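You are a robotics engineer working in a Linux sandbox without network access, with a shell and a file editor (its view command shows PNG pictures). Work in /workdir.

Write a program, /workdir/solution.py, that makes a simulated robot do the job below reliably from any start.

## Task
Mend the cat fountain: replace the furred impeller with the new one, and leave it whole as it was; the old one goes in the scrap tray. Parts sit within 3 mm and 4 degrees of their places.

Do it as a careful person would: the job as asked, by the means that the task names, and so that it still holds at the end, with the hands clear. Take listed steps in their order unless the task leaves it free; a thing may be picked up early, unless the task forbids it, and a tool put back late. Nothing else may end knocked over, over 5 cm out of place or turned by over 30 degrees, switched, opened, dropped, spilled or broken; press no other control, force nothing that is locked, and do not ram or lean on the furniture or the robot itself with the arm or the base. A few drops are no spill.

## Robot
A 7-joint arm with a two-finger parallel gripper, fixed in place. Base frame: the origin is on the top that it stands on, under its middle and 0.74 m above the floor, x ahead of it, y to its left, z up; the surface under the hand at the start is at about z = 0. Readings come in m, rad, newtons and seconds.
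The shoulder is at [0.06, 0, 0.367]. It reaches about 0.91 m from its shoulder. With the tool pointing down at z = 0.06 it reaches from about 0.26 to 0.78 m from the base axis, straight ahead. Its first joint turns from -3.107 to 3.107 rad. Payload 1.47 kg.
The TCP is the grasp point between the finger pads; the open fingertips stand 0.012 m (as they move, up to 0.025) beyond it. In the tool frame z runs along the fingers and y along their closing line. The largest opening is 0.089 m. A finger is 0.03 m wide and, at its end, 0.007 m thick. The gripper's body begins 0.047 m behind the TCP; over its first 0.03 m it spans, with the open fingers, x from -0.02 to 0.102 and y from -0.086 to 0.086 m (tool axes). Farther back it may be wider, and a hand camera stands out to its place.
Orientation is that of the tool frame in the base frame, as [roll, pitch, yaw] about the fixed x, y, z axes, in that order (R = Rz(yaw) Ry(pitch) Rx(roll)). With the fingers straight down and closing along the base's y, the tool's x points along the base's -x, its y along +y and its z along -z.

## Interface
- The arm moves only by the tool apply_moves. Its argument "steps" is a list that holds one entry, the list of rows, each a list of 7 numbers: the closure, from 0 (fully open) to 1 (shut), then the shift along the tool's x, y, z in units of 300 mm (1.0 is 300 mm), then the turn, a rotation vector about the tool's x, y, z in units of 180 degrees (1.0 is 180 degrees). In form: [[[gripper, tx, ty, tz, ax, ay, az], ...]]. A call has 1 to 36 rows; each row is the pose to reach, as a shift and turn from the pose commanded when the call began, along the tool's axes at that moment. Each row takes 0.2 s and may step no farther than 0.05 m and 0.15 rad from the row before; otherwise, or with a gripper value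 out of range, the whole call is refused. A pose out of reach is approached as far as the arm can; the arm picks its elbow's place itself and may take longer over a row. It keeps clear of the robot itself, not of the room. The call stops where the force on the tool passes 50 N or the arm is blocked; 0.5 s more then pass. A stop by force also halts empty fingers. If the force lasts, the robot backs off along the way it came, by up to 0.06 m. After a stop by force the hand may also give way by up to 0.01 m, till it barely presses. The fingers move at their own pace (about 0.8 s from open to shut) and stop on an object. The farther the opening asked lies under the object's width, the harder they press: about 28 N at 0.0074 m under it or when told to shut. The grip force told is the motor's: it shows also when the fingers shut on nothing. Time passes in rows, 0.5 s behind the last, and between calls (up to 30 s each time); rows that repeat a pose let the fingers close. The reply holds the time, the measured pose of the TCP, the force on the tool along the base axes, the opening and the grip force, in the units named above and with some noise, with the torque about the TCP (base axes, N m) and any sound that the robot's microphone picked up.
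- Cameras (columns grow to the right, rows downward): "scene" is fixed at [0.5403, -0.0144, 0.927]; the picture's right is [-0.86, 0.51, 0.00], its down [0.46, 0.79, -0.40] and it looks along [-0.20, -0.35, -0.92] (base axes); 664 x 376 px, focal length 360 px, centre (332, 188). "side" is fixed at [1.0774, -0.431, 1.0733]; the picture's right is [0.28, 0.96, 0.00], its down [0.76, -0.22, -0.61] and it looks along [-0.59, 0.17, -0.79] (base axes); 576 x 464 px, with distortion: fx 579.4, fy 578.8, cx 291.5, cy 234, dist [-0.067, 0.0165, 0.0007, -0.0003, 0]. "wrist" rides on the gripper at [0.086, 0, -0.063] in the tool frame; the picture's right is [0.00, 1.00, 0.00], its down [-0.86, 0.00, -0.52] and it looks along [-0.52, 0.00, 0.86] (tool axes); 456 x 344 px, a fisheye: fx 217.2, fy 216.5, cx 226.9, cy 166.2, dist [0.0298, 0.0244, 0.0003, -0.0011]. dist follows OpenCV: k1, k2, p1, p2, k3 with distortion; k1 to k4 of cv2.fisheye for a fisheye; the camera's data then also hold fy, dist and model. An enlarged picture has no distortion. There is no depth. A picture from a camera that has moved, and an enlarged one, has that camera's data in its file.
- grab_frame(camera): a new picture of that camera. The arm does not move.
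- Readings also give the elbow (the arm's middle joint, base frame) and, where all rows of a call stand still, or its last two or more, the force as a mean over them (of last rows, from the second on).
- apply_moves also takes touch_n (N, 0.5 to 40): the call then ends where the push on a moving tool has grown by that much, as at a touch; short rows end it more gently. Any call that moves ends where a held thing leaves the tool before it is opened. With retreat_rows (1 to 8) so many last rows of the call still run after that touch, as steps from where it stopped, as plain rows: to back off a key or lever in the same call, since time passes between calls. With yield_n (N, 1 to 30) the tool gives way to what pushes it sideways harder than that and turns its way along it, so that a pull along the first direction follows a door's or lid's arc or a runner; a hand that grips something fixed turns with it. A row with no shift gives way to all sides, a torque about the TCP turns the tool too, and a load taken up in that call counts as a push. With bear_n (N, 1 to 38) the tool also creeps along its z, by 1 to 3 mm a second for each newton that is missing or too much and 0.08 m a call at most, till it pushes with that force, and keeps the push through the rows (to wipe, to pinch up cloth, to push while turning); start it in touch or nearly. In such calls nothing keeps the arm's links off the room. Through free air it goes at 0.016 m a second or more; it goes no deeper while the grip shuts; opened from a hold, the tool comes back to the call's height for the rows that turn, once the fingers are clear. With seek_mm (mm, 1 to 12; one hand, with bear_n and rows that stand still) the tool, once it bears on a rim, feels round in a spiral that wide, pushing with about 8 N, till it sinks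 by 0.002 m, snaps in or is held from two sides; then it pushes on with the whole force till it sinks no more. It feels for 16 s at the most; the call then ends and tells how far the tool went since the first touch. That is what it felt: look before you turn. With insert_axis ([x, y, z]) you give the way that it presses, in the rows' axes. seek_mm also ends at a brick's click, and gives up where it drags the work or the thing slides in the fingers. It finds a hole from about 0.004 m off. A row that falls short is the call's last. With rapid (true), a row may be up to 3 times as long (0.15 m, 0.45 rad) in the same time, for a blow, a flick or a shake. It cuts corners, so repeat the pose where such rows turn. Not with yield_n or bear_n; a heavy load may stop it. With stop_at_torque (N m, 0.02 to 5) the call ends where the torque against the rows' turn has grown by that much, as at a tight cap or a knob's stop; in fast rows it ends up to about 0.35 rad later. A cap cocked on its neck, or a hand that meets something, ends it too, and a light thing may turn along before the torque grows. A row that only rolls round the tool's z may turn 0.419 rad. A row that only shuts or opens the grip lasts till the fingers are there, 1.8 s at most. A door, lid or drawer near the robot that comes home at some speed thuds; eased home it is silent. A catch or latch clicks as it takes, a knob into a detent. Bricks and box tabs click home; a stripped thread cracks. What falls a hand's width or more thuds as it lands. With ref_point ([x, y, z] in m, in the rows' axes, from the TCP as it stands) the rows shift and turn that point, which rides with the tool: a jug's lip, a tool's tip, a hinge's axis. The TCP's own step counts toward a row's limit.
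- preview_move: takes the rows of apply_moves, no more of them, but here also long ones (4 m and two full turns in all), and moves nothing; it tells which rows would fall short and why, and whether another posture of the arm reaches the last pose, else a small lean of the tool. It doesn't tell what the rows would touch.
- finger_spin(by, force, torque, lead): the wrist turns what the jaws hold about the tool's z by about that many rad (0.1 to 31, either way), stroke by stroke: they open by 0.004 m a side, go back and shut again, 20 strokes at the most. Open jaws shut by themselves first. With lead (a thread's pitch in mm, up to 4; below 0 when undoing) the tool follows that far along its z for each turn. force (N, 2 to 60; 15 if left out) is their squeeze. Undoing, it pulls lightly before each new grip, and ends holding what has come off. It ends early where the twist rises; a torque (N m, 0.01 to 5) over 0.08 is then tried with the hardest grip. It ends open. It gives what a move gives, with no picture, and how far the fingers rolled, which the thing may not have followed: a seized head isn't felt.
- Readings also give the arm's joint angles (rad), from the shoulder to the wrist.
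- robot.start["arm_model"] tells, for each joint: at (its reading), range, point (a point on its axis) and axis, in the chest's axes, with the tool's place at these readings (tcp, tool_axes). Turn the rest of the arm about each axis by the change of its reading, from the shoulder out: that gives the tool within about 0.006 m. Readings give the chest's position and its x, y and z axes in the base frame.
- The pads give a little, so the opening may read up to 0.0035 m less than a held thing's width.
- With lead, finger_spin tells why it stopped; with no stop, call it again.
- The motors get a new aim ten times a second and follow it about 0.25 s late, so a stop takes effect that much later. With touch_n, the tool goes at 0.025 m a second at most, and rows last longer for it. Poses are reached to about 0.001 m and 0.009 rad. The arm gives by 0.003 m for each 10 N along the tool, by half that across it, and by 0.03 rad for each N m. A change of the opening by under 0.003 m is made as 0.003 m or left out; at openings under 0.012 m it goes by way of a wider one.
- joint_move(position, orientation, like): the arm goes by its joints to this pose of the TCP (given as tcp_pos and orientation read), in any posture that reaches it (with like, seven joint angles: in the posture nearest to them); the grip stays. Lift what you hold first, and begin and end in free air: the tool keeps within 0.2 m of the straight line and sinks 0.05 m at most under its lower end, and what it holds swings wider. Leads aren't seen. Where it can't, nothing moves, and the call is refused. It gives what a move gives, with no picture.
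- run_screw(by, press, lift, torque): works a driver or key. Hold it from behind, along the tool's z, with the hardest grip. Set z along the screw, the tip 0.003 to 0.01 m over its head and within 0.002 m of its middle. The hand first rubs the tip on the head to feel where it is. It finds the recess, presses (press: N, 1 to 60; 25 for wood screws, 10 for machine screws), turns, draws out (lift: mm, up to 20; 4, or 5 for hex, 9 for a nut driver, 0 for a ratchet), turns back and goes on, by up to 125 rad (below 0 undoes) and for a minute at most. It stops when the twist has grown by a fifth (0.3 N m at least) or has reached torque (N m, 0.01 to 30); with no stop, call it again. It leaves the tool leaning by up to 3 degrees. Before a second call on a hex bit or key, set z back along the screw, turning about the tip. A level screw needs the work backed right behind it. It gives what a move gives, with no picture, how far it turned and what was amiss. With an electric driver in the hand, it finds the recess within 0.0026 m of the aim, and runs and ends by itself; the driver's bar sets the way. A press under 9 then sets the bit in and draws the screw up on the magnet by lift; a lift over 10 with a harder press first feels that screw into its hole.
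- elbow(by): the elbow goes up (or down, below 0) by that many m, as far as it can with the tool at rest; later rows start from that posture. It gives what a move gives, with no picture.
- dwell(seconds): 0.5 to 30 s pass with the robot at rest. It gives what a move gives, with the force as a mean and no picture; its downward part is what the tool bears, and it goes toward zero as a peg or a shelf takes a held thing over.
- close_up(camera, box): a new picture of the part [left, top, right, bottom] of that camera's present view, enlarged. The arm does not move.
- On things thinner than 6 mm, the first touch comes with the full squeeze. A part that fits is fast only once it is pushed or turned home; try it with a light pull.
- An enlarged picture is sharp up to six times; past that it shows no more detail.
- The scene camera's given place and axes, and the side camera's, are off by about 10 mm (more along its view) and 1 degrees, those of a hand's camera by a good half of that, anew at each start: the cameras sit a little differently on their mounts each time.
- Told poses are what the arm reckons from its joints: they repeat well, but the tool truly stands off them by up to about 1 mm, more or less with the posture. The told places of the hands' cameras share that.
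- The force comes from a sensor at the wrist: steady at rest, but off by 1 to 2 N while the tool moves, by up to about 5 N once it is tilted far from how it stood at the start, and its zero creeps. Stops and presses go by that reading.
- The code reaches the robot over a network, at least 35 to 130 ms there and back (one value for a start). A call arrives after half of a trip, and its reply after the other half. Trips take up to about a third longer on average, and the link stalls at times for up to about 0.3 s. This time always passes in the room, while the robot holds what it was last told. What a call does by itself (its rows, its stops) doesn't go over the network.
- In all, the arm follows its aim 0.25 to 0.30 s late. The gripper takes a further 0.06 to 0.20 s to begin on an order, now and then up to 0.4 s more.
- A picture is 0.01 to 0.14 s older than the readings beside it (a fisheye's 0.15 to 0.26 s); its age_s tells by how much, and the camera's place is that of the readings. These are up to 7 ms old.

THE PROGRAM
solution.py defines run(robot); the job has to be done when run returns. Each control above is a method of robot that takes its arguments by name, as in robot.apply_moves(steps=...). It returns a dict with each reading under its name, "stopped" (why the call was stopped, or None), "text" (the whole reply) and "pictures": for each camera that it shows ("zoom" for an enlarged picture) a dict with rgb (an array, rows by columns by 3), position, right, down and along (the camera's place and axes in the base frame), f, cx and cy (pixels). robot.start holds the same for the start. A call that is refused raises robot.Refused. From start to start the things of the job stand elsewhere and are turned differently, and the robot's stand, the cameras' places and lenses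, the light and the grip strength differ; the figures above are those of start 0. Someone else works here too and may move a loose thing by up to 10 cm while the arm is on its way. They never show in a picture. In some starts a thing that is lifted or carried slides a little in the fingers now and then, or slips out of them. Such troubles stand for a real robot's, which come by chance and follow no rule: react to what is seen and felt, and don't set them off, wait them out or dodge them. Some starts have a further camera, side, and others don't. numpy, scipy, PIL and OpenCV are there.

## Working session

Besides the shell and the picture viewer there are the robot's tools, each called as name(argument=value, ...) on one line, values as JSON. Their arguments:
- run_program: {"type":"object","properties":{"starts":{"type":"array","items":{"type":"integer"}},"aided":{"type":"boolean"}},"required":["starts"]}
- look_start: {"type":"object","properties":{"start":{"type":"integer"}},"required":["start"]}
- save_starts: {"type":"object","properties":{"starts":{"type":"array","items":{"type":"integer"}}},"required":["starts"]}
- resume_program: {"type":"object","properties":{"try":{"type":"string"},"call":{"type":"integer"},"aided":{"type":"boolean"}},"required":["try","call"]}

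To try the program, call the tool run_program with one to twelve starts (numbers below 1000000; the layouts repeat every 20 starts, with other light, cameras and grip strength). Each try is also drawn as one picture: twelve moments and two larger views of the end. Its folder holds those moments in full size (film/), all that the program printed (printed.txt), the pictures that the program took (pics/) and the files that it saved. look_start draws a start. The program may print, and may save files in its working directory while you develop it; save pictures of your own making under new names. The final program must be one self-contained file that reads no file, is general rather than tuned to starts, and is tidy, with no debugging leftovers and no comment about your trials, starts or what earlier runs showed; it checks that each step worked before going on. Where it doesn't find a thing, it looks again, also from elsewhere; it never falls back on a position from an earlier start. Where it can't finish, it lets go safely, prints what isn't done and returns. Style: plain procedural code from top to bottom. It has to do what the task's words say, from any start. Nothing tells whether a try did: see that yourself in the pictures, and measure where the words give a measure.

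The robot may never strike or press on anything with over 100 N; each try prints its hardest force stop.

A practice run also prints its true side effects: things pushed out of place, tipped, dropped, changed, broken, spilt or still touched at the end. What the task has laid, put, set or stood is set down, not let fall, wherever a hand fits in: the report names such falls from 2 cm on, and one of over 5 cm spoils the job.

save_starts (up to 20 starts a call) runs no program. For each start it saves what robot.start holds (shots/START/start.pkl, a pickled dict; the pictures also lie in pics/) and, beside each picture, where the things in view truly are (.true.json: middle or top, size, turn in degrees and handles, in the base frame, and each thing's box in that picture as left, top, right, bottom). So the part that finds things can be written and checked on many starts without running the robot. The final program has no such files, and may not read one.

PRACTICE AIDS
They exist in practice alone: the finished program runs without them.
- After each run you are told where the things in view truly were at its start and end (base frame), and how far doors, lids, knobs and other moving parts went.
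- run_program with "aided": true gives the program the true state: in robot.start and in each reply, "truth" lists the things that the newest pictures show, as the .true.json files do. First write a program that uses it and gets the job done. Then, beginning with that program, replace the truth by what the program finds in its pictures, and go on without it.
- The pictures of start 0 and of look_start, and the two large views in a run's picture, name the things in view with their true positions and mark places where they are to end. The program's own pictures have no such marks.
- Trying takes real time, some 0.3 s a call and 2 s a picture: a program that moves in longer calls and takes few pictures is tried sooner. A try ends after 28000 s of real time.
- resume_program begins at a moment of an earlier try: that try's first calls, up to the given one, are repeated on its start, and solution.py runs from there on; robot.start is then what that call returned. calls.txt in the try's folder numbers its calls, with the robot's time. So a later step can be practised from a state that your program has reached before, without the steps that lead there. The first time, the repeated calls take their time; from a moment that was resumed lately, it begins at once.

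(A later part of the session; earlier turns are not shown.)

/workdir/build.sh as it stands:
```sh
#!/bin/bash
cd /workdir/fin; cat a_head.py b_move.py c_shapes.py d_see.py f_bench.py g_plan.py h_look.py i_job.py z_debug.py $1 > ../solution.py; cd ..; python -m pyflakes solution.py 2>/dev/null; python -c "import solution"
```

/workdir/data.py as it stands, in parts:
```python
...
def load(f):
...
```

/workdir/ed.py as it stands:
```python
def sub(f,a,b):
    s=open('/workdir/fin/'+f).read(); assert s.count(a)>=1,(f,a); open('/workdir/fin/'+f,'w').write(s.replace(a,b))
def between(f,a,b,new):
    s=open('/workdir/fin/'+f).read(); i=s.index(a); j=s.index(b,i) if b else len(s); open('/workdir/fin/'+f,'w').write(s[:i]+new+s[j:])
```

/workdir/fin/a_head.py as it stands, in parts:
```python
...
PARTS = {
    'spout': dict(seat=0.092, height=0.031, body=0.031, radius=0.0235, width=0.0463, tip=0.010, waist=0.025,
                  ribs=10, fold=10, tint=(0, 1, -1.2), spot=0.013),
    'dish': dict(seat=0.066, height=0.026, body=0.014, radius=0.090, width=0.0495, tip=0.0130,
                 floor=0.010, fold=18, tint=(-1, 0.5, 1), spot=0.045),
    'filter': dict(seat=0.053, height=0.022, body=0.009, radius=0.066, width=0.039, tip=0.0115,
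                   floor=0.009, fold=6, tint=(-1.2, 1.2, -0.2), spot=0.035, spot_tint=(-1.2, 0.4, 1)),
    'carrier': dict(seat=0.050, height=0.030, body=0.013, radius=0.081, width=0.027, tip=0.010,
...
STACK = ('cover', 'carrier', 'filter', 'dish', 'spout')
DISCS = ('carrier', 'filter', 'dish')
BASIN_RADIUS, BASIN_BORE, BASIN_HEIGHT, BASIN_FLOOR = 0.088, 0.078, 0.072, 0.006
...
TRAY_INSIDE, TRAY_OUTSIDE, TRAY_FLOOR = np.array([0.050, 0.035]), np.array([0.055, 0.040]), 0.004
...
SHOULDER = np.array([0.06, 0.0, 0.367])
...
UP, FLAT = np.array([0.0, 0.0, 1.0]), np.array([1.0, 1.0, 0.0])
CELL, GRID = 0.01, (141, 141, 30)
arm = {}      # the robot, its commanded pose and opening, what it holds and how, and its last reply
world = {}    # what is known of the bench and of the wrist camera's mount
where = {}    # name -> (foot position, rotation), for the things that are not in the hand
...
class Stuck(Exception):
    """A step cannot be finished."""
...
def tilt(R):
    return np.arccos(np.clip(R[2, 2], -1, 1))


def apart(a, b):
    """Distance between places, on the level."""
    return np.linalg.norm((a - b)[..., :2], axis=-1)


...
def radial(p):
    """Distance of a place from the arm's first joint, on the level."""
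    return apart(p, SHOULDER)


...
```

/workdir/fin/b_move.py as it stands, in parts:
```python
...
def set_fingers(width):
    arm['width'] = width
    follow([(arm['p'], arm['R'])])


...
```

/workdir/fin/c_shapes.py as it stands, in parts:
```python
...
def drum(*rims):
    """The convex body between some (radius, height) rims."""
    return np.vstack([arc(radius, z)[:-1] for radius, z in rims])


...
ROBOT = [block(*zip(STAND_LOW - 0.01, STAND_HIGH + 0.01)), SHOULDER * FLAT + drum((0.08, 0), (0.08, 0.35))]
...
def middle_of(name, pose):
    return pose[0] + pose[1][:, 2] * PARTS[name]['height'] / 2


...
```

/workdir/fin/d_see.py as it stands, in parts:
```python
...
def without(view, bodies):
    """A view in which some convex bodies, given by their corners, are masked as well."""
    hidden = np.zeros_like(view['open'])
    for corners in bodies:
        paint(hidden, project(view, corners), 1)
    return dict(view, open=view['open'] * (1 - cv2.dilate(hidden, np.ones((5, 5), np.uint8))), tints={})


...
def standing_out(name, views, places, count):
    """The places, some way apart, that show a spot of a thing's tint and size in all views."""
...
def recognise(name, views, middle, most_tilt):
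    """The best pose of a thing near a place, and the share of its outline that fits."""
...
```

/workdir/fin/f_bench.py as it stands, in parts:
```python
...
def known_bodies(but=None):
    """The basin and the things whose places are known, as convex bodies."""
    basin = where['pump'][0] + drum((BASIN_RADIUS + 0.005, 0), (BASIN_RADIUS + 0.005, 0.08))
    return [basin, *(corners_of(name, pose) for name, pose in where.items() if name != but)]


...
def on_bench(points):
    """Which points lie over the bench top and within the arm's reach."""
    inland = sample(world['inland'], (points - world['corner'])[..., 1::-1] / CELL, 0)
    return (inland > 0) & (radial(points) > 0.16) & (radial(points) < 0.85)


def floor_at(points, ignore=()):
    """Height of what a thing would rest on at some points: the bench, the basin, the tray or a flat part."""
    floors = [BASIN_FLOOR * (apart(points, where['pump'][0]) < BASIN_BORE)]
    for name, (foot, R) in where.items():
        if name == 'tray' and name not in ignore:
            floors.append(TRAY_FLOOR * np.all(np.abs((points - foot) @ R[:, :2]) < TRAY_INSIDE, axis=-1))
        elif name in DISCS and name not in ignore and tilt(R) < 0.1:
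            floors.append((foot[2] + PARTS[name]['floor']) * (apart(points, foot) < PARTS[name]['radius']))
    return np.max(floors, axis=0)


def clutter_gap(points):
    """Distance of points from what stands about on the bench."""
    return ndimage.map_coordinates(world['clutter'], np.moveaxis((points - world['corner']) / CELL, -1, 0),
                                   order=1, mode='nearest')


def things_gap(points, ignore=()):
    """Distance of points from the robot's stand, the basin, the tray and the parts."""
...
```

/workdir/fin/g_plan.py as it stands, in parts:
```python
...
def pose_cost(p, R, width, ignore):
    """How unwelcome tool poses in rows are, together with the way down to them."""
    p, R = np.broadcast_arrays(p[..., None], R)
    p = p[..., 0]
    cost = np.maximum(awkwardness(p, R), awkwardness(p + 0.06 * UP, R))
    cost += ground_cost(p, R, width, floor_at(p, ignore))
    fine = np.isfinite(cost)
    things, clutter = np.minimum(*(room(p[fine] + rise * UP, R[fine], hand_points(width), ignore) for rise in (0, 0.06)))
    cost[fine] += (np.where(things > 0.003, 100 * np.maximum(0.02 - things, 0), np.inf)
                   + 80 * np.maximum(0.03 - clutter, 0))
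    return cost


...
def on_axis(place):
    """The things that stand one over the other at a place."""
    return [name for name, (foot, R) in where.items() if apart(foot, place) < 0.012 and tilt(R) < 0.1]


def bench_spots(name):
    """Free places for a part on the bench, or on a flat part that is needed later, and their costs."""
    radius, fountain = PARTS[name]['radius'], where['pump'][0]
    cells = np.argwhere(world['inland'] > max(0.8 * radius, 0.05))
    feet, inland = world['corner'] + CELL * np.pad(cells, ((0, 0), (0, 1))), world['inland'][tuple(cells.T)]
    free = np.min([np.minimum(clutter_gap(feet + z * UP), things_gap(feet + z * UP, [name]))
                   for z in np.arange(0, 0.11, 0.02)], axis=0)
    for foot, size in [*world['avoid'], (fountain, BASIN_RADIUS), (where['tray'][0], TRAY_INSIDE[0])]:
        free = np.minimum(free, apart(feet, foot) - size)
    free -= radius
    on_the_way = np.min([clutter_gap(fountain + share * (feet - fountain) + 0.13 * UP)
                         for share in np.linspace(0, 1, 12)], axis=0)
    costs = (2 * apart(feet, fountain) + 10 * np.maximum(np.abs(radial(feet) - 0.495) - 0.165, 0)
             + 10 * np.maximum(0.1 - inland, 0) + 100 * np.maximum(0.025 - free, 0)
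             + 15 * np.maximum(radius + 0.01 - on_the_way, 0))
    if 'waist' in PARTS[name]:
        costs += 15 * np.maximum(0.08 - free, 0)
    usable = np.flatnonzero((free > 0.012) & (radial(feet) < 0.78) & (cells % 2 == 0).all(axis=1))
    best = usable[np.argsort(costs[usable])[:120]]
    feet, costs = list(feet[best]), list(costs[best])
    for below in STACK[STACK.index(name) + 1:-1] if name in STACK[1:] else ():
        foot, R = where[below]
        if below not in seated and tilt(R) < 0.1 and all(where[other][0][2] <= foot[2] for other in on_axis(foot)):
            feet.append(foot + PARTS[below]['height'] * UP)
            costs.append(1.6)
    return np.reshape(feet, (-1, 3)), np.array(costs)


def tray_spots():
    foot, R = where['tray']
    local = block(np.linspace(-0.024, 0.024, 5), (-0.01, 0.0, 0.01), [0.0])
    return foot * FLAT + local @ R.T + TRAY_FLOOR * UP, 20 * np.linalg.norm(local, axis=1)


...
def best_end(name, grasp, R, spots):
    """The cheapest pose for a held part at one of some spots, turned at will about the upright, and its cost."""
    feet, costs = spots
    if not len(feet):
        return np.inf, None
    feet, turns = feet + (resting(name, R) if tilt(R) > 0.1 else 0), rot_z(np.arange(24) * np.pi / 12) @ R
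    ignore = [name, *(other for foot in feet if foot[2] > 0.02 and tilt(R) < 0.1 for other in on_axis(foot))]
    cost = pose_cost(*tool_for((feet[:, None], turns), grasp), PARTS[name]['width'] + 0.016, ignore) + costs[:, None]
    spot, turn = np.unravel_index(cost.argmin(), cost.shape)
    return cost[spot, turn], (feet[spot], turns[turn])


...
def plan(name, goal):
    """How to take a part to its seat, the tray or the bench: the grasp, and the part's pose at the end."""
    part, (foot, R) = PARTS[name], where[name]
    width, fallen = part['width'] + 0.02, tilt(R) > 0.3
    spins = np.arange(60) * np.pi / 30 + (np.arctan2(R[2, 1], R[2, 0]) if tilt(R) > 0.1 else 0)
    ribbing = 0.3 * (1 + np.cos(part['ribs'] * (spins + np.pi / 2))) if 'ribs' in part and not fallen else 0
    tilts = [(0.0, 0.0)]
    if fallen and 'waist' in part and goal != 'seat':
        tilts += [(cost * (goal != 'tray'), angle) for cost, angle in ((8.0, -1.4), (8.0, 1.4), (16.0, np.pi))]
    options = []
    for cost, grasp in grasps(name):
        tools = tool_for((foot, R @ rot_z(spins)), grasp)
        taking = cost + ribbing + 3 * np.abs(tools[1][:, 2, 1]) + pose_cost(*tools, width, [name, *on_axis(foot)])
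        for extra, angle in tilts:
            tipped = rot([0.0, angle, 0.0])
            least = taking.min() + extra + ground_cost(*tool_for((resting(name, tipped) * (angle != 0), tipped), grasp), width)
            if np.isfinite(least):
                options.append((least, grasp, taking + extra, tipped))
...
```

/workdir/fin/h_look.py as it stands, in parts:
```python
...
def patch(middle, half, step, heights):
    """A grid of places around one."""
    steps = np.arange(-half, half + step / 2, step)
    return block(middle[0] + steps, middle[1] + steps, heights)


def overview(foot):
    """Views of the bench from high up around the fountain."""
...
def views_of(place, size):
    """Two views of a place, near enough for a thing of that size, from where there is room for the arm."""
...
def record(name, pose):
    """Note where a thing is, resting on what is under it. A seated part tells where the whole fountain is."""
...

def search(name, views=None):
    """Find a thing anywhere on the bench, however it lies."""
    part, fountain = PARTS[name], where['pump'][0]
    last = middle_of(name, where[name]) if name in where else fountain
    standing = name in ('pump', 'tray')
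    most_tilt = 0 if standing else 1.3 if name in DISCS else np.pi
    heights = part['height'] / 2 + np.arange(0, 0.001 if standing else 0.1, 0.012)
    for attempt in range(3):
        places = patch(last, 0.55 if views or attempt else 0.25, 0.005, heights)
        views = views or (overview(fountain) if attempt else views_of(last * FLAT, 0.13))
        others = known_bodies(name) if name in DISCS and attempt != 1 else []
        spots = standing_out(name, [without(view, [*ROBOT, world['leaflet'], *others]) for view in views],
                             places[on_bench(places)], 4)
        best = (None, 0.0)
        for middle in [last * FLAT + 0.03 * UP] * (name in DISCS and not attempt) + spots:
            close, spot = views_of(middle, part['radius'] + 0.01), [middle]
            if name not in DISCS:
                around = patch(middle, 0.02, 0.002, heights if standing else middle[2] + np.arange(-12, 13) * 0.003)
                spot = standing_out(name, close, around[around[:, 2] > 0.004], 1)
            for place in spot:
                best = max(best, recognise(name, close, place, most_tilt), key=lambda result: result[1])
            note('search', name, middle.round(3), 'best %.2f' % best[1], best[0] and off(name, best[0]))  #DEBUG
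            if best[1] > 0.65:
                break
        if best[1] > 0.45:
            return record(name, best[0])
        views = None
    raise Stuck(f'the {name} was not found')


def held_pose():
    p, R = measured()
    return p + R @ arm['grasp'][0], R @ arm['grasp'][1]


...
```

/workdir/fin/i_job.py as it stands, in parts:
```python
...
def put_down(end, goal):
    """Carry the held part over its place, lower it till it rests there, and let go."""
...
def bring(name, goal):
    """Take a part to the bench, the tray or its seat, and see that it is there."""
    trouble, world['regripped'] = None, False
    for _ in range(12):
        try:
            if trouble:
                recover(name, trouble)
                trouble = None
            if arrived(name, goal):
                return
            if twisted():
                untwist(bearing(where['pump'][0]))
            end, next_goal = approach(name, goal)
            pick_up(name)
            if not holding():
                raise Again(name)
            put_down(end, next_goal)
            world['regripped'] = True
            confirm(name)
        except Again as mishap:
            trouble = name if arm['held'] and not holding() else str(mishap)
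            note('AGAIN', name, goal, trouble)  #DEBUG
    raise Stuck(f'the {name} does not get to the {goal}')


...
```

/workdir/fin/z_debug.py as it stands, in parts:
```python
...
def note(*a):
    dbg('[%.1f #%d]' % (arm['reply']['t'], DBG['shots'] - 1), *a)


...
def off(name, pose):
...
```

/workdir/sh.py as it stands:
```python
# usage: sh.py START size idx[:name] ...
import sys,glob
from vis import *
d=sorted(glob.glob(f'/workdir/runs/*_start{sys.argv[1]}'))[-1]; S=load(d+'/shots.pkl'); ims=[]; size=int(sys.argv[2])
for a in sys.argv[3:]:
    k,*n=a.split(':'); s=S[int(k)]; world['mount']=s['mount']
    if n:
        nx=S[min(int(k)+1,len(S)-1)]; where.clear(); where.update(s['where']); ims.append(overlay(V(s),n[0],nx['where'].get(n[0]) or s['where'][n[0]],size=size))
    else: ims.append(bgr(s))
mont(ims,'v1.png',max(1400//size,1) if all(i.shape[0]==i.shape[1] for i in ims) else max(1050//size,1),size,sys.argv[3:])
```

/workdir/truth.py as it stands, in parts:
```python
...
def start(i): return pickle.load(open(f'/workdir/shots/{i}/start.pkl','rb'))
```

```bash
cd /workdir && d=$(ls -d runs/*_start205 | tail -1); awk '/DONE filter/{on=1} on{print}' $d/log.txt | sed -E 's/ q \[[^]]*\]//; s/ +/ /g' | cut -c1-170 | head -34; python sh.py 205 340 26 27 36 37; echo; d=$(ls -d runs/*_start200 | tail -1); awk '/DROPPED spout/{on=1} on{print}' $d/log.txt | sed -E 's/ q \[[^]]*\]//; s/ +/ /g' | cut -c1-150 | awk '/plan spout/{on=1} on{print}' | head -12
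```

```text
[212.0 #35] DONE filter bench ERR [-0.9 1.3 -0.0] yaw 0 tilt 0/0
[212.0 #35] plan carrier bench cost 1.63 lean 0.00 [ 0.035 -0.45 0.022] tilt 0.0
[212.0 #35] travel level 0.143 short 0.000
 . 217.0 [0.1731, -0.524, 0.1431] F [-0.01, -0.35, 0.63] w 0.0467 0.1 
[217.0 #36] confirm carrier sup 0.96 moved [-0.7 0.3 0.1] ERR [-2.4 2.1 0.1] yaw 1 tilt 0/0
[217.0 #36] riser sup 0.58 [ 0.3 -0.1 0. ] ERR [-2.1 2.0 -0.5] yaw 0 tilt 0/0
 . 219.0 [0.173, -0.5241, 0.115] F [-0.4, -0.2, 0.7] w 0.0467 0.0 
 . 220.7 [0.173, -0.5245, 0.0871] F [-0.2, -0.1, 0.9] w 0.0467 0.1 
 . 222.0 [0.173, -0.5243, 0.085] F [-0.13, -0.17, 0.86] w 0.0467 0.0 
 . 223.2 [0.1729, -0.5243, 0.085] F [-0.16, -0.14, 0.86] w 0.0467 0.0 
[223.2 #37] confirm carrier sup 0.96 moved [ 0.4 -0.1 0.1] ERR [-2.0 2.1 0.1] yaw 1 tilt 0/0
[223.2 #37] riser sup 0.65 [0.2 0.2 0. ] ERR [-1.9 2.2 -0.5] yaw 0 tilt 0/0
 . 224.6 [0.1726, -0.524, 0.0848] F [0.27, 0.12, 0.97] w 0.0281 27.5 
 . 228.3 [0.1717, -0.5235, 0.1551] F [-0.1, -0.1, -0.1] w 0.0281 27.3 
[228.3 #37] travel level 0.159 short 0.000
 . 229.2 [0.1715, -0.5236, 0.1589] F [0.0, 0.0, -0.1] w 0.0281 28.1 
 . 230.8 [0.0349, -0.4489, 0.1582] F [0.1, -0.1, 0.1] w 0.0281 28.3 
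 . 234.1 [0.0341, -0.4493, 0.104] F [-0.4, 0.0, 0.2] w 0.0281 28.1 stopped in row 3: the force on the tool changed by as much a
 . 235.7 [0.0346, -0.4489, 0.1248] F [-0.2, 0.0, -0.2] w 0.0281 28.1 
[235.7 #37] AGAIN carrier bench the arm did not get through
[235.7 #37] travel level 0.119 short 0.000
 . 237.0 [0.035, -0.4499, 0.1194] F [-0.2, -0.2, 0.0] w 0.0281 27.8 
 . 238.9 [0.0346, -0.4501, 0.099] F [-0.2, -0.2, -0.2] w 0.0281 27.5 stopped in row 2: the force on the tool changed by as much a
 . 240.6 [0.0351, -0.4494, 0.119] F [-0.3, -0.3, 0.0] w 0.0281 28.3 
[240.6 #37] AGAIN carrier bench the arm did not get through
[240.6 #37] travel level 0.119 short 0.000
 . 241.5 [0.035, -0.4491, 0.1194] F [-0.4, -0.3, 0.1] w 0.0281 28.3 
 . 243.4 [0.0357, -0.4495, 0.0961] F [-0.2, -0.2, 0.0] w 0.0276 27.7 stopped in row 2: the force on the tool changed by as much a
 . 245.1 [0.0353, -0.4491, 0.1166] F [-0.4, -0.4, -0.1] w 0.0276 28.3 
[245.1 #37] AGAIN carrier bench the arm did not get through
[245.1 #37] travel level 0.119 short 0.000
 . 246.0 [0.0357, -0.4488, 0.1193] F [-0.3, -0.3, 0.0] w 0.0276 27.5 
 . 246.8 [0.0341, -0.4498, 0.119] F [-0.2, -0.4, -0.1] w 0.0276 27.9 
 . 249.1 [0.0337, -0.4494, 0.0894] F [-0.6, -0.3, -0.2] w 0.0272 28.3 stopped in row 2: the force on the tool changed by as much a

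[143.4 #21] plan spout bench cost 22.09 lean 2.36 [ 0.555 -0.098 0.02 ] tilt 1.4
[143.4 #21] travel level 0.149 short 0.000
 . 150.2 [0.5303, -0.4647, 0.1493] F [0.0, 0.1, -1.4] w 0.0667 0.0 
 . 153.2 [0.5294, -0.4644, 0.0983] F [-0.03, 0.13, -1.52] w 0.0667 0.0 the forearm leant on something, up to 30 N
 . 154.2 [0.5294, -0.4647, 0.0986] F [0.0, 0.0, -1.7] w 0.0667 0.1 out of reach, approached as far as the arm can: row 1
[154.2 #21] ELBOW [ 0.27 -0.12 0.03] [ 0.27 -0.11 0.03]
[154.2 #22] confirm spout sup 0.87 moved [ 0.1 -0.4 -0.4] ERR [-2.8 -1.6 -0.9] yaw 18 tilt 89/90
 . 155.9 [0.5305, -0.4651, 0.0842] F [-0.2, 0.0, -1.4] w 0.0667 0.1 stopped in row 2: the arm was blocked; the commanded pose is the forearm leant on 
 . 157.1 [0.5311, -0.4646, 0.135] F [0.1, 0.0, -1.4] w 0.0667 0.1 stops so far: 1
[157.1 #22] AGAIN spout bench spout
[157.1 #22] travel level 0.154 short 0.000
 . 157.9 [0.5303, -0.4643, 0.1521] F [0.0, 0.4, -1.6] w 0.0667 0.1 stops so far: 1
```

View /workdir/runs/021_start205/film.png

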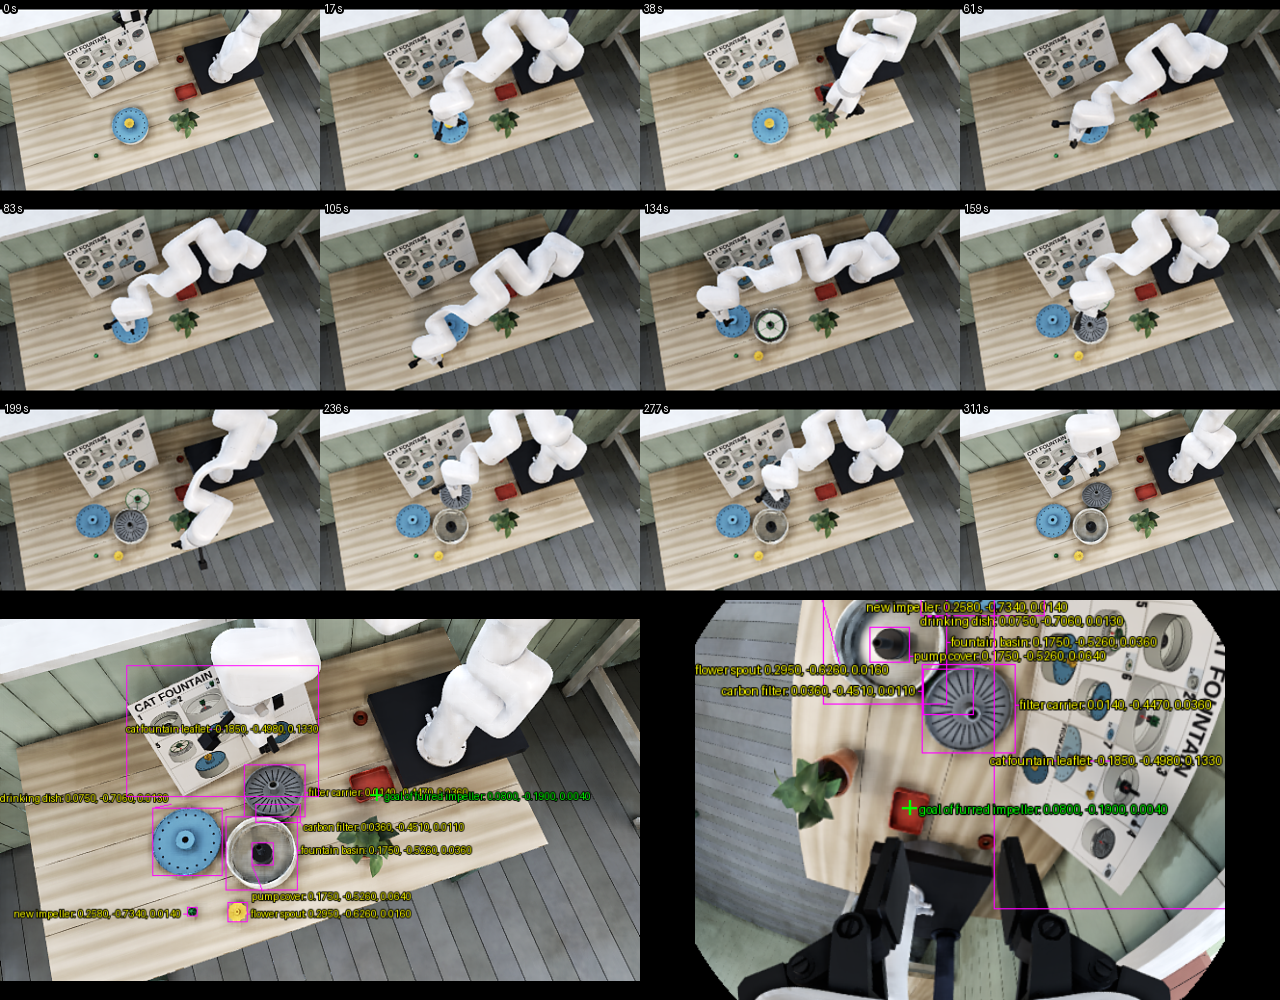

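```bash
cd /workdir && python - <<'E'
from ed import *
sub('a_head.py',"tint=(-1.2, 1.2, -0.2), spot=0.035, spot_tint=(-1.2, 0.4, 1)),","tint=(-1.2, 1.2, -0.2), spot=0.014),")
between('g_plan.py',"def bench_spots(name):","def tray_spots():",'''def room_for(name, feet, ignore):
    """How much room is left around a part that stands at some places."""
    free = np.min([np.minimum(clutter_gap(feet + z * UP), things_gap(feet + z * UP, ignore))
                   for z in np.arange(0, 0.11, 0.02)], axis=0)
    for foot, size in [*world['avoid'], (where['pump'][0], BASIN_RADIUS), (where['tray'][0], TRAY_INSIDE[0])]:
        free = np.minimum(free, apart(feet, foot) - size)
    return free - PARTS[name]['radius']


def bench_spots(name):
    """Free places for a part on the bench, or on a flat part that is needed later, and their costs."""
    radius, fountain = PARTS[name]['radius'], where['pump'][0]
    cells = np.argwhere(world['inland'] > max(0.8 * radius, 0.05))
    feet, inland = world['corner'] + CELL * np.pad(cells, ((0, 0), (0, 1))), world['inland'][tuple(cells.T)]
    free = room_for(name, feet, [name])
    on_the_way = np.min([clutter_gap(fountain + share * (feet - fountain) + 0.13 * UP)
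                         for share in np.linspace(0, 1, 12)], axis=0)
    costs = (2 * apart(feet, fountain) + 10 * np.maximum(np.abs(radial(feet) - 0.495) - 0.165, 0)
             + 10 * np.maximum(0.1 - inland, 0) + 100 * np.maximum(0.025 - free, 0)
             + 15 * np.maximum(radius + 0.01 - on_the_way, 0))
    if 'waist' in PARTS[name]:
        costs += 15 * np.maximum(0.08 - free, 0)
    usable = np.flatnonzero((free > 0.012) & (radial(feet) < 0.78) & (cells % 2 == 0).all(axis=1))
    best = usable[np.argsort(costs[usable])[:120]]
    feet, costs = list(feet[best]), list(costs[best])
    for below in STACK[STACK.index(name) + 1:-1] if name in STACK[1:] else ():
        foot, R = where[below]
        pile, top = on_axis(foot), foot + PARTS[below]['height'] * UP
        if (below not in seated and tilt(R) < 0.1 and all(where[other][0][2] <= foot[2] for other in pile)
                and room_for(name, top[None], [name, *pile])[0] > 0.006):
            feet.append(top)
            costs.append(1.6)
    return np.reshape(feet, (-1, 3)), np.array(costs)


''')
sub('g_plan.py',"""    cost[fine] += (np.where(things > 0.003, 100 * np.maximum(0.02 - things, 0), np.inf)
                   + 80 * np.maximum(0.03 - clutter, 0))""","""    cost[fine] += np.interp(things, (-0.003, 0.003, 0.02), (20, 1.7, 0), np.inf) + 80 * np.maximum(0.03 - clutter, 0)""")
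sub('g_plan.py',"for cost, angle in ((8.0, -1.4), (8.0, 1.4), (16.0, np.pi))]","\n                  for cost, angle in ((8.0, -1.4), (8.0, 1.4), (14.0, -2.0), (14.0, 2.0), (30.0, np.pi))]")
sub('g_plan.py',"(goal != 'tray'), angle) \n","(goal != 'tray'), angle)\n")
sub('f_bench.py',"""    floors = [BASIN_FLOOR * (apart(points, where['pump'][0]) < BASIN_BORE)]
""","""    from_axis = apart(points, where['pump'][0])
    floors = [BASIN_FLOOR * (from_axis < BASIN_BORE), PARTS['new impeller']['seat'] * (from_axis < 0.005)]
""")
sub('f_bench.py',"the bench, the basin, the tray or a flat part.","the bench, the basin, the pump, the tray or a flat part.")
between('h_look.py',"def search(name, views=None):","def held_pose():",'''def lookalikes(name):
    """The hubs and small parts that an impeller could be taken for, as convex bodies."""
    return [foot + drum(*((PARTS[other]['width'] / 2, z) for z in (0, PARTS[other]['height']))) @ R.T
            for other, (foot, R) in where.items() if 'impeller' in name and other not in (name, 'pump', 'tray')]


def search(name, views=None):
    """Find a thing anywhere on the bench, however it lies."""
    part, fountain = PARTS[name], where['pump'][0]
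    last = middle_of(name, where[name]) if name in where else fountain
    standing = name in ('pump', 'tray')
    most_tilt = 0 if standing else 1.3 if name in DISCS else np.pi
    heights = part['height'] / 2 + np.arange(0, 0.001 if standing else 0.1, 0.012)
    for attempt in range(3):
        places = patch(last, 0.55 if views or attempt else 0.25, 0.005, heights)
        places, hidden = places[on_bench(places)], [*ROBOT, world['leaflet'], *lookalikes(name)]
        views = views or (overview(fountain) if attempt else views_of(last * FLAT, 0.13))
        if name in where and attempt != 1:
            places = places[clutter_gap(places) > 0.01]
            hidden += known_bodies(name)[1:] if name in DISCS else []
        spots = standing_out(name, [without(view, hidden) for view in views], places, 4)
        best = (None, 0.0)
        for middle in [last * FLAT + 0.03 * UP] * (name in DISCS and not attempt) + spots:
            close = [without(view, lookalikes(name)) for view in views_of(middle, part['radius'] + 0.01)]
            spot = [middle]
            if name not in DISCS:
                around = patch(middle, 0.02, 0.002, heights if standing else middle[2] + np.arange(-12, 13) * 0.003)
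                spot = standing_out(name, close, around[around[:, 2] > 0.004], 1)
            for place in spot:
                best = max(best, recognise(name, close, place, most_tilt), key=lambda result: result[1])
            note('search', name, middle.round(3), 'best %.2f' % best[1], best[0] and off(name, best[0]))  #DEBUG
            if best[1] > 0.65:
                break
        if best[1] > 0.45:
            return record(name, best[0])
        views = None
    raise Stuck(f'the {name} was not found')


''')
sub('i_job.py',"""            put_down(end, next_goal)
            world['regripped'] = True
""","""            put_down(end, next_goal)
            world['regripped'] = True
            world['avoid'].append((end[0], 0.0))
""")
E
./build.sh && time FALL=1 python t_plan.py $(python -c "
import pickle; print(*list(pickle.load(open('maps.pkl','rb')))[-14:])") | cut -c1-200
```

```text
104 34s spout>b far0.39 | cover>b far0.52
105 35s new im>s L0.3
103 42s new im>s L0.3
107 33s new im>s L0.4
106 31s old im>t L0.3
109 36s cover>b far0.38
110 58s dish>b far0.42 | filter>b far0.42 | carrie>b far0.42
114 30s filter>b far0.38
cover bench lie out {'b0': 13, 'b1b1b1b1b1X': 1}
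cover seat lie out {'b1s0': 2, 'b0s0': 12}
new impeller seat inv basin {'b2b1s0': 3}
new impeller seat inv out {'b2b1s0': 11}
new impeller seat lie basin {'b0s0': 2, 'b1s0': 1}
new impeller seat lie out {'b0s0': 6, 'b1b1b1b1b1X': 1, 'b1s0': 2, 'X': 2}
old impeller tray inv basin {'t2': 2}
old impeller tray inv out {'t2': 1, 't3': 11}
old impeller tray lie basin {'t0': 1, 'X': 2}
old impeller tray lie out {'t1': 3, 'X': 1, 't2': 2, 't0': 5}
spout bench inv out {'b2b1b0': 2, 'b1b1b1b1b1X': 3, 'b1b0': 5, 'b2b0': 1, 'b2b1b1b1b1X': 1, 'b1b1b1b0': 1, 'b1b1b0': 1}
spout bench lie out {'b1b1b1b1b1X': 1, 'b0': 12, 'b1b1b0': 1}
spout seat inv out {'b1s0': 10, 'b2b1s0': 2, 'b1b0s0': 1, 'b1b1b1b1b1X': 1}
spout seat lie out {'X': 1, 'b0s0': 12, 's0': 1}
real	4m57.301s
user	8m45.400s
sys	0m1.346s
```

```bash
cd /workdir && python - <<'E'
from ed import *
sub('g_plan.py',"""    spot, turn = np.unravel_index(cost.argmin(), cost.shape)
""","""    outward = (feet - SHOULDER) * FLAT / radial(feet)[:, None]
    cost += 3 * (np.sin(tilt(R)) + outward @ turns[..., 2].T)    # a lying part should point its top at the arm
    spot, turn = np.unravel_index(cost.argmin(), cost.shape)
""")
E
cat > fin/zz_drop.py <<'E'


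_follow = follow
FAULT = {}


def follow(poses, **options):
    """Debug: let one part fall from the hand on the way."""
    if not FAULT:
        rng = np.random.default_rng(int(arm['robot'].start['pictures']['wrist']['rgb'][::9, ::9].sum()))
        FAULT.update(rng=rng, todo=[(str(n), rng.uniform(0.05, 0.9), rng.uniform() < .5 and 'imp' not in n, rng.uniform() < .3) for n in rng.choice(DROP, NDROP, replace=False)])
        note('FAULTS', FAULT['todo'])
    for k, (n, share, back, lift) in enumerate(FAULT['todo']):
        if arm['held'] == n and back == ('new impeller' in seated) and (
                options.get('touch_n') == 8 if lift else not options and len(poses) > 3 and apart(poses[-1][0], arm['p']) > 0.08):
            FAULT['todo'].pop(k)
            _follow(poses[:max(1, int(share * len(poses)))])
            w = arm['width']; set_fingers(PARTS[n]['width'] + 0.008); _follow([(arm['p'], arm['R'])] * 2); set_fingers(w)
            note('DROPPED', n, arm['p'].round(3), 'lift' if lift else 'carry', 'back' if back else '')
            return False
    return _follow(poses, **options)


DROP, NDROP = ['spout', 'cover', 'old impeller', 'new impeller', 'carrier', 'filter', 'dish'], 2
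E
./build.sh zz_drop.py
```

```text
(no output)
```

run_program(starts=[210,211,212,213,214,215,216,217,218,219], aided=true)

```text
start 210: the program ran to its end; ended at 623 s after 364 calls; force stops 0; side effects: none; picture: runs/022_start210/film.png
truly, at the start (base frame, m): fountain basin middle [0.588, -0.251, 0.036], turned 114.0 degrees; new impeller middle [0.691, -0.357, 0.014], turned -129.0 degrees; drinking dish middle [0.588, -0.251, 0.079], turned 114.0 degrees; flower spout middle [0.588, -0.251, 0.108], turned 114.0 degrees; scrap tray inside top [0.297, -0.113, 0.004], turned -45.0 degrees; scrap tray middle [0.297, -0.113, 0.011], turned 135.0 degrees; cedar ring middle [0.127, -0.226, 0.008], turned -136.0 degrees; cat fountain leaflet middle [0.439, -0.454, 0.133], turned 132.0 degrees; jade cutting middle [0.481, -0.043, 0.094], turned -27.0 degrees
truly, at the end (base frame, m): fountain basin middle [0.587, -0.252, 0.036], turned 114.0 degrees; new impeller middle [0.587, -0.252, 0.028], turned -126.0 degrees; drinking dish middle [0.586, -0.251, 0.079], turned 114.0 degrees; flower spout middle [0.587, -0.251, 0.108], turned 114.0 degrees; furred impeller middle [0.296, -0.115, 0.018], turned 165.0 degrees; scrap tray inside top [0.297, -0.113, 0.004], turned -45.0 degrees; cat fountain leaflet middle [0.439, -0.454, 0.133], turned 132.0 degrees; jade cutting middle [0.481, -0.043, 0.094], turned -27.0 degrees
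t 622 {'AGAIN': 2, 'search': 4}

start 211: the program ran to its end; ended at 594 s after 392 calls; force stops 0; side effects: none; picture: runs/022_start211/film.png
truly, at the start (base frame, m): fountain basin middle [0.408, -0.346, 0.036], turned 120.0 degrees; new impeller middle [0.651, -0.251, 0.014], turned -162.0 degrees; drinking dish middle [0.408, -0.346, 0.079], turned 120.0 degrees; flower spout middle [0.408, -0.346, 0.108], turned 120.0 degrees; scrap tray inside top [0.191, -0.148, 0.004], turned -45.0 degrees; jade cutting middle [0.375, -0.078, 0.094], turned -27.0 degrees; scrap tray middle [0.191, -0.148, 0.011], turned 135.0 degrees
truly, at the end (base frame, m): fountain basin middle [0.408, -0.345, 0.036], turned 120.0 degrees; new impeller middle [0.408, -0.345, 0.028], turned -180.0 degrees; drinking dish middle [0.407, -0.344, 0.079], turned 119.0 degrees; flower spout middle [0.407, -0.344, 0.108], turned 119.0 degrees; furred impeller middle [0.206, -0.163, 0.018], turned 134.0 degrees; scrap tray inside top [0.191, -0.148, 0.004], turned -45.0 degrees; cat fountain leaflet middle [0.168, -0.481, 0.133], turned 131.0 degrees; jade cutting middle [0.375, -0.078, 0.094], turned -27.0 degrees
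t 594 {'AGAIN': 3, 'PUSH': 2, 'SEEK': 2, 'left the tool': 1, 'search': 6}

start 212: the program ran to its end; ended at 538 s after 328 calls; force stops 0; side effects: none; picture: runs/022_start212/film.png
truly, at the start (base frame, m): fountain basin middle [0.325, -0.539, 0.036], turned 166.0 degrees; new impeller middle [0.49, -0.592, 0.014], turned -176.0 degrees; drinking dish middle [0.325, -0.539, 0.079], turned 166.0 degrees; flower spout middle [0.325, -0.539, 0.108], turned 166.0 degrees; scrap tray inside top [0.085, -0.325, 0.004], turned -45.0 degrees; cat fountain leaflet middle [0.05, -0.695, 0.133], turned 130.0 degrees; scrap tray middle [0.085, -0.325, 0.011], turned 135.0 degrees; cedar ring middle [-0.085, -0.438, 0.008], turned -136.0 degrees; jade cutting middle [0.269, -0.255, 0.094], turned -27.0 degrees
truly, at the end (base frame, m): fountain basin middle [0.325, -0.539, 0.036], turned 166.0 degrees; new impeller middle [0.325, -0.538, 0.028], turned -82.0 degrees; filter carrier middle [0.144, -0.499, 0.037], turned 157.0 degrees; drinking dish middle [0.545, -0.48, 0.013], turned -173.0 degrees; flower spout middle [0.265, -0.679, 0.016], turned 142.0 degrees; pump cover middle [0.283, -0.564, 0.068], turned 142.0 degrees; furred impeller middle [0.085, -0.324, 0.018], turned 107.0 degrees; scrap tray inside top [0.085, -0.325, 0.004], turned -45.0 degrees; jade cutting middle [0.269, -0.255, 0.094], turned -27.0 degrees; scrap tray middle [0.085, -0.325, 0.011], turned 135.0 degrees
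Stopped: the cover was not found. Not done: cover to the seat, carrier to the seat, filter to the seat, dish to the seat, spout to the seat
t 538 {'AGAIN': 2, 'search': 15}

start 213: the program ran to its end; ended at 639 s after 414 calls; force stops 0; side effects: none; picture: runs/022_start213/film.png
truly, at the start (base frame, m): fountain basin middle [0.582, -0.282, 0.036], turned -171.0 degrees; new impeller middle [0.545, -0.465, 0.014], turned -35.0 degrees; drinking dish middle [0.582, -0.282, 0.079], turned -171.0 degrees; flower spout middle [0.582, -0.282, 0.108], turned -171.0 degrees; scrap tray inside top [0.262, -0.148, 0.004], turned -45.0 degrees; cat fountain leaflet middle [0.275, -0.525, 0.133], turned 135.0 degrees; cedar ring middle [0.092, -0.262, 0.008], turned -136.0 degrees
truly, at the end (base frame, m): fountain basin middle [0.583, -0.283, 0.036], turned -171.0 degrees; new impeller middle [0.583, -0.283, 0.028], turned 8.0 degrees; drinking dish middle [0.583, -0.284, 0.079], turned -171.0 degrees; flower spout middle [0.583, -0.283, 0.108], turned -171.0 degrees; furred impeller middle [0.262, -0.149, 0.018], turned -76.0 degrees; scrap tray inside top [0.262, -0.148, 0.004], turned -45.0 degrees; jade cutting middle [0.445, -0.078, 0.094], turned -27.0 degrees
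t 639 {'AGAIN': 2, 'search': 8}

start 214: the program ran to its end; ended at 777 s after 357 calls; force stops 0; side effects: cf worn was dropped, not set down; picture: runs/022_start214/film.png
truly, at the start (base frame, m): fountain basin middle [0.343, 0.352, 0.036], turned 111.0 degrees; new impeller middle [0.156, 0.472, 0.014], turned -159.0 degrees; drinking dish middle [0.343, 0.352, 0.079], turned 111.0 degrees; flower spout middle [0.343, 0.352, 0.108], turned 111.0 degrees; scrap tray inside top [0.18, 0.66, 0.004], turned -90.0 degrees
truly, at the end (base frame, m): fountain basin middle [0.343, 0.352, 0.036], turned 111.0 degrees; new impeller middle [0.156, 0.472, 0.014], turned -159.0 degrees; filter carrier middle [0.403, -0.169, 0.037], turned 30.0 degrees; carbon filter middle [0.403, -0.169, 0.011], turned 30.0 degrees; drinking dish middle [0.403, 0.152, 0.013], turned 90.0 degrees; flower spout middle [0.204, 0.534, 0.016], turned 144.0 degrees; pump cover middle [0.202, 0.413, 0.045], turned 134.0 degrees; furred impeller middle [0.168, 0.679, 0.015], turned 43.0 degrees; scrap tray inside top [0.18, 0.66, 0.004], turned -90.0 degrees; cat fountain leaflet middle [-0.003, 0.442, 0.133], turned 93.0 degrees; jade cutting middle [0.36, 0.58, 0.094], turned -73.0 degrees; scrap tray middle [0.18, 0.66, 0.011], turned 90.0 degrees
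Stopped: the old impeller was not found. Not done: old impeller to the tray, new impeller to the seat, cover to the seat, carrier to the seat, filter to the seat, dish to the seat, spout to the seat
t 777 {'AGAIN': 3, 'search': 22}

start 215: the program ran to its end; ended at 608 s after 386 calls; force stops 0; side effects: none; picture: runs/022_start215/film.png
truly, at the start (base frame, m): fountain basin middle [0.527, -0.262, 0.036], turned 122.0 degrees; new impeller middle [0.362, -0.289, 0.014], turned 109.0 degrees; drinking dish middle [0.527, -0.262, 0.079], turned 122.0 degrees; flower spout middle [0.527, -0.262, 0.108], turned 122.0 degrees; scrap tray inside top [0.191, -0.148, 0.004], turned -45.0 degrees; jade cutting middle [0.375, -0.078, 0.094], turned -27.0 degrees; cat fountain leaflet middle [0.323, -0.509, 0.133], turned 121.0 degrees; scrap tray middle [0.191, -0.148, 0.011], turned 135.0 degrees
truly, at the end (base frame, m): fountain basin middle [0.526, -0.262, 0.036], turned 122.0 degrees; new impeller middle [0.526, -0.263, 0.028], turned 64.0 degrees; drinking dish middle [0.526, -0.263, 0.079], turned 122.0 degrees; flower spout middle [0.526, -0.263, 0.108], turned 122.0 degrees; furred impeller middle [0.18, -0.138, 0.018], turned 74.0 degrees; scrap tray inside top [0.191, -0.148, 0.004], turned -45.0 degrees; jade cutting middle [0.377, -0.079, 0.094], turned -30.0 degrees
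t 608 {'AGAIN': 2, 'search': 7}

start 216: the program ran to its end; ended at 200 s after 116 calls; force stops 0; side effects: none; picture: runs/022_start216/film.png
truly, at the start (base frame, m): fountain basin middle [0.417, -0.438, 0.036], turned 136.0 degrees; new impeller middle [0.436, -0.596, 0.014], turned 157.0 degrees; drinking dish middle [0.417, -0.438, 0.079], turned 136.0 degrees; flower spout middle [0.417, -0.438, 0.108], turned 136.0 degrees; scrap tray inside top [0.085, -0.325, 0.004], turned -45.0 degrees; scrap tray middle [0.085, -0.325, 0.011], turned 135.0 degrees; jade cutting middle [0.269, -0.255, 0.094], turned -27.0 degrees; cedar ring middle [-0.085, -0.438, 0.008], turned -136.0 degrees
truly, at the end (base frame, m): fountain basin middle [0.417, -0.438, 0.036], turned 136.0 degrees; new impeller middle [0.436, -0.596, 0.014], turned 157.0 degrees; filter carrier middle [0.417, -0.438, 0.065], turned 136.0 degrees; carbon filter middle [0.56, -0.499, 0.034], turned 76.0 degrees; drinking dish middle [0.598, -0.517, 0.013], turned 65.0 degrees; flower spout middle [0.357, -0.579, 0.016], turned 108.0 degrees; pump cover middle [0.417, -0.438, 0.064], turned 136.0 degrees; scrap tray inside top [0.085, -0.325, 0.004], turned -45.0 degrees; jade cutting middle [0.269, -0.255, 0.094], turned -27.0 degrees
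Stopped: there is no way to move the filter. Not done: filter to the bench, carrier to the bench, cover to the bench, old impeller to the tray, new impeller to the seat, cover to the seat, carrier to the seat, filter to the seat, dish to the seat, spout to the seat
t 200 {'AGAIN': 1, 'search': 4}

start 217: the program ran to its end; ended at 1827 s after 819 calls; force stops 0; side effects: cedar ring4 was pushed out of place; picture: runs/022_start217/film.png
truly, at the start (base frame, m): fountain basin middle [0.22, -0.593, 0.036], turned 116.0 degrees; new impeller middle [0.103, -0.774, 0.014], turned -84.0 degrees; drinking dish middle [0.22, -0.593, 0.079], turned 116.0 degrees; flower spout middle [0.22, -0.593, 0.108], turned 116.0 degrees; scrap tray inside top [0.13, -0.29, 0.004], turned -90.0 degrees; jade cutting middle [0.31, -0.37, 0.094], turned -73.0 degrees; scrap tray middle [0.13, -0.29, 0.011], turned 90.0 degrees
truly, at the end (base frame, m): fountain basin middle [0.218, -0.594, 0.036], turned 116.0 degrees; new impeller middle [0.219, -0.595, 0.028], turned -4.0 degrees; filter carrier middle [0.218, -0.595, 0.065], turned 116.0 degrees; carbon filter middle [0.218, -0.597, 0.064], turned 56.0 degrees; drinking dish middle [0.006, -0.225, 0.015], turned -137.0 degrees; flower spout middle [0.099, -0.674, 0.016], turned 63.0 degrees; pump cover middle [0.218, -0.594, 0.064], turned 127.0 degrees; furred impeller middle [0.129, -0.288, 0.018], turned -60.0 degrees; scrap tray inside top [0.13, -0.29, 0.004], turned -90.0 degrees; scrap tray middle [0.13, -0.29, 0.011], turned 90.0 degrees
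Stopped: the dish does not get to the seat. Not done: dish to the seat, spout to the seat
t 1827 {'AGAIN': 17, 'PUSH': 2, 'left the tool': 1, 'search': 60}

start 218: the program ran to its end; ended at 389 s after 219 calls; force stops 0; side effects: cf worn was dropped, not set down; picture: runs/022_start218/film.png
truly, at the start (base frame, m): fountain basin middle [0.424, -0.294, 0.036], turned 136.0 degrees; new impeller middle [0.243, -0.257, 0.014], turned -158.0 degrees; drinking dish middle [0.424, -0.294, 0.079], turned 136.0 degrees; flower spout middle [0.424, -0.294, 0.108], turned 136.0 degrees; scrap tray inside top [0.085, -0.184, 0.004], turned -45.0 degrees; cat fountain leaflet middle [0.236, -0.495, 0.133], turned 126.0 degrees; cedar ring middle [-0.085, -0.297, 0.008], turned -136.0 degrees; scrap tray middle [0.085, -0.184, 0.011], turned 135.0 degrees; jade cutting middle [0.269, -0.113, 0.094], turned -27.0 degrees
truly, at the end (base frame, m): fountain basin middle [0.421, -0.294, 0.036], turned 136.0 degrees; new impeller middle [0.243, -0.257, 0.014], turned -158.0 degrees; filter carrier middle [0.523, -0.476, 0.063], turned 131.0 degrees; drinking dish middle [0.523, -0.474, 0.013], turned 131.0 degrees; flower spout middle [0.564, -0.335, 0.016], turned 132.0 degrees; pump cover middle [0.383, -0.435, 0.045], turned 117.0 degrees; furred impeller middle [0.396, -0.267, 0.016], turned 141.0 degrees; scrap tray inside top [0.085, -0.184, 0.004], turned -45.0 degrees; jade cutting middle [0.269, -0.113, 0.094], turned -27.0 degrees; cat fountain leaflet middle [0.236, -0.495, 0.133], turned 126.0 degrees; scrap tray middle [0.085, -0.184, 0.011], turned 135.0 degrees
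Stopped: there is no way to move the old impeller. Not done: old impeller to the tray, new impeller to the seat, cover to the seat, carrier to the seat, filter to the seat, dish to the seat, spout to the seat
t 389 {'AGAIN': 1, 'search': 9}

start 219: the program ran to its end; ended at 680 s after 386 calls; force stops 0; side effects: none; picture: runs/022_start219/film.png
truly, at the start (base frame, m): fountain basin middle [0.448, 0.097, 0.036], turned -1.0 degrees; new impeller middle [0.227, -0.084, 0.014], turned -108.0 degrees; drinking dish middle [0.448, 0.097, 0.079], turned -1.0 degrees; flower spout middle [0.448, 0.097, 0.108], turned -1.0 degrees; scrap tray inside top [0.76, 0.12, 0.004], turned 180.0 degrees; cat fountain leaflet middle [0.48, 0.398, 0.133], turned 7.0 degrees; jade cutting middle [0.68, -0.06, 0.094], turned -163.0 degrees
truly, at the end (base frame, m): fountain basin middle [0.449, 0.096, 0.036], turned -1.0 degrees; new impeller middle [0.45, 0.096, 0.028], turned -63.0 degrees; drinking dish middle [0.449, 0.096, 0.079], turned -41.0 degrees; flower spout middle [0.449, 0.096, 0.108], turned -73.0 degrees; furred impeller middle [0.759, 0.119, 0.018], turned 91.0 degrees; scrap tray inside top [0.76, 0.12, 0.004], turned 180.0 degrees; cat fountain leaflet middle [0.48, 0.398, 0.133], turned 7.0 degrees
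t 680 {'AGAIN': 2, 'PUSH': 2, 'search': 5}
```

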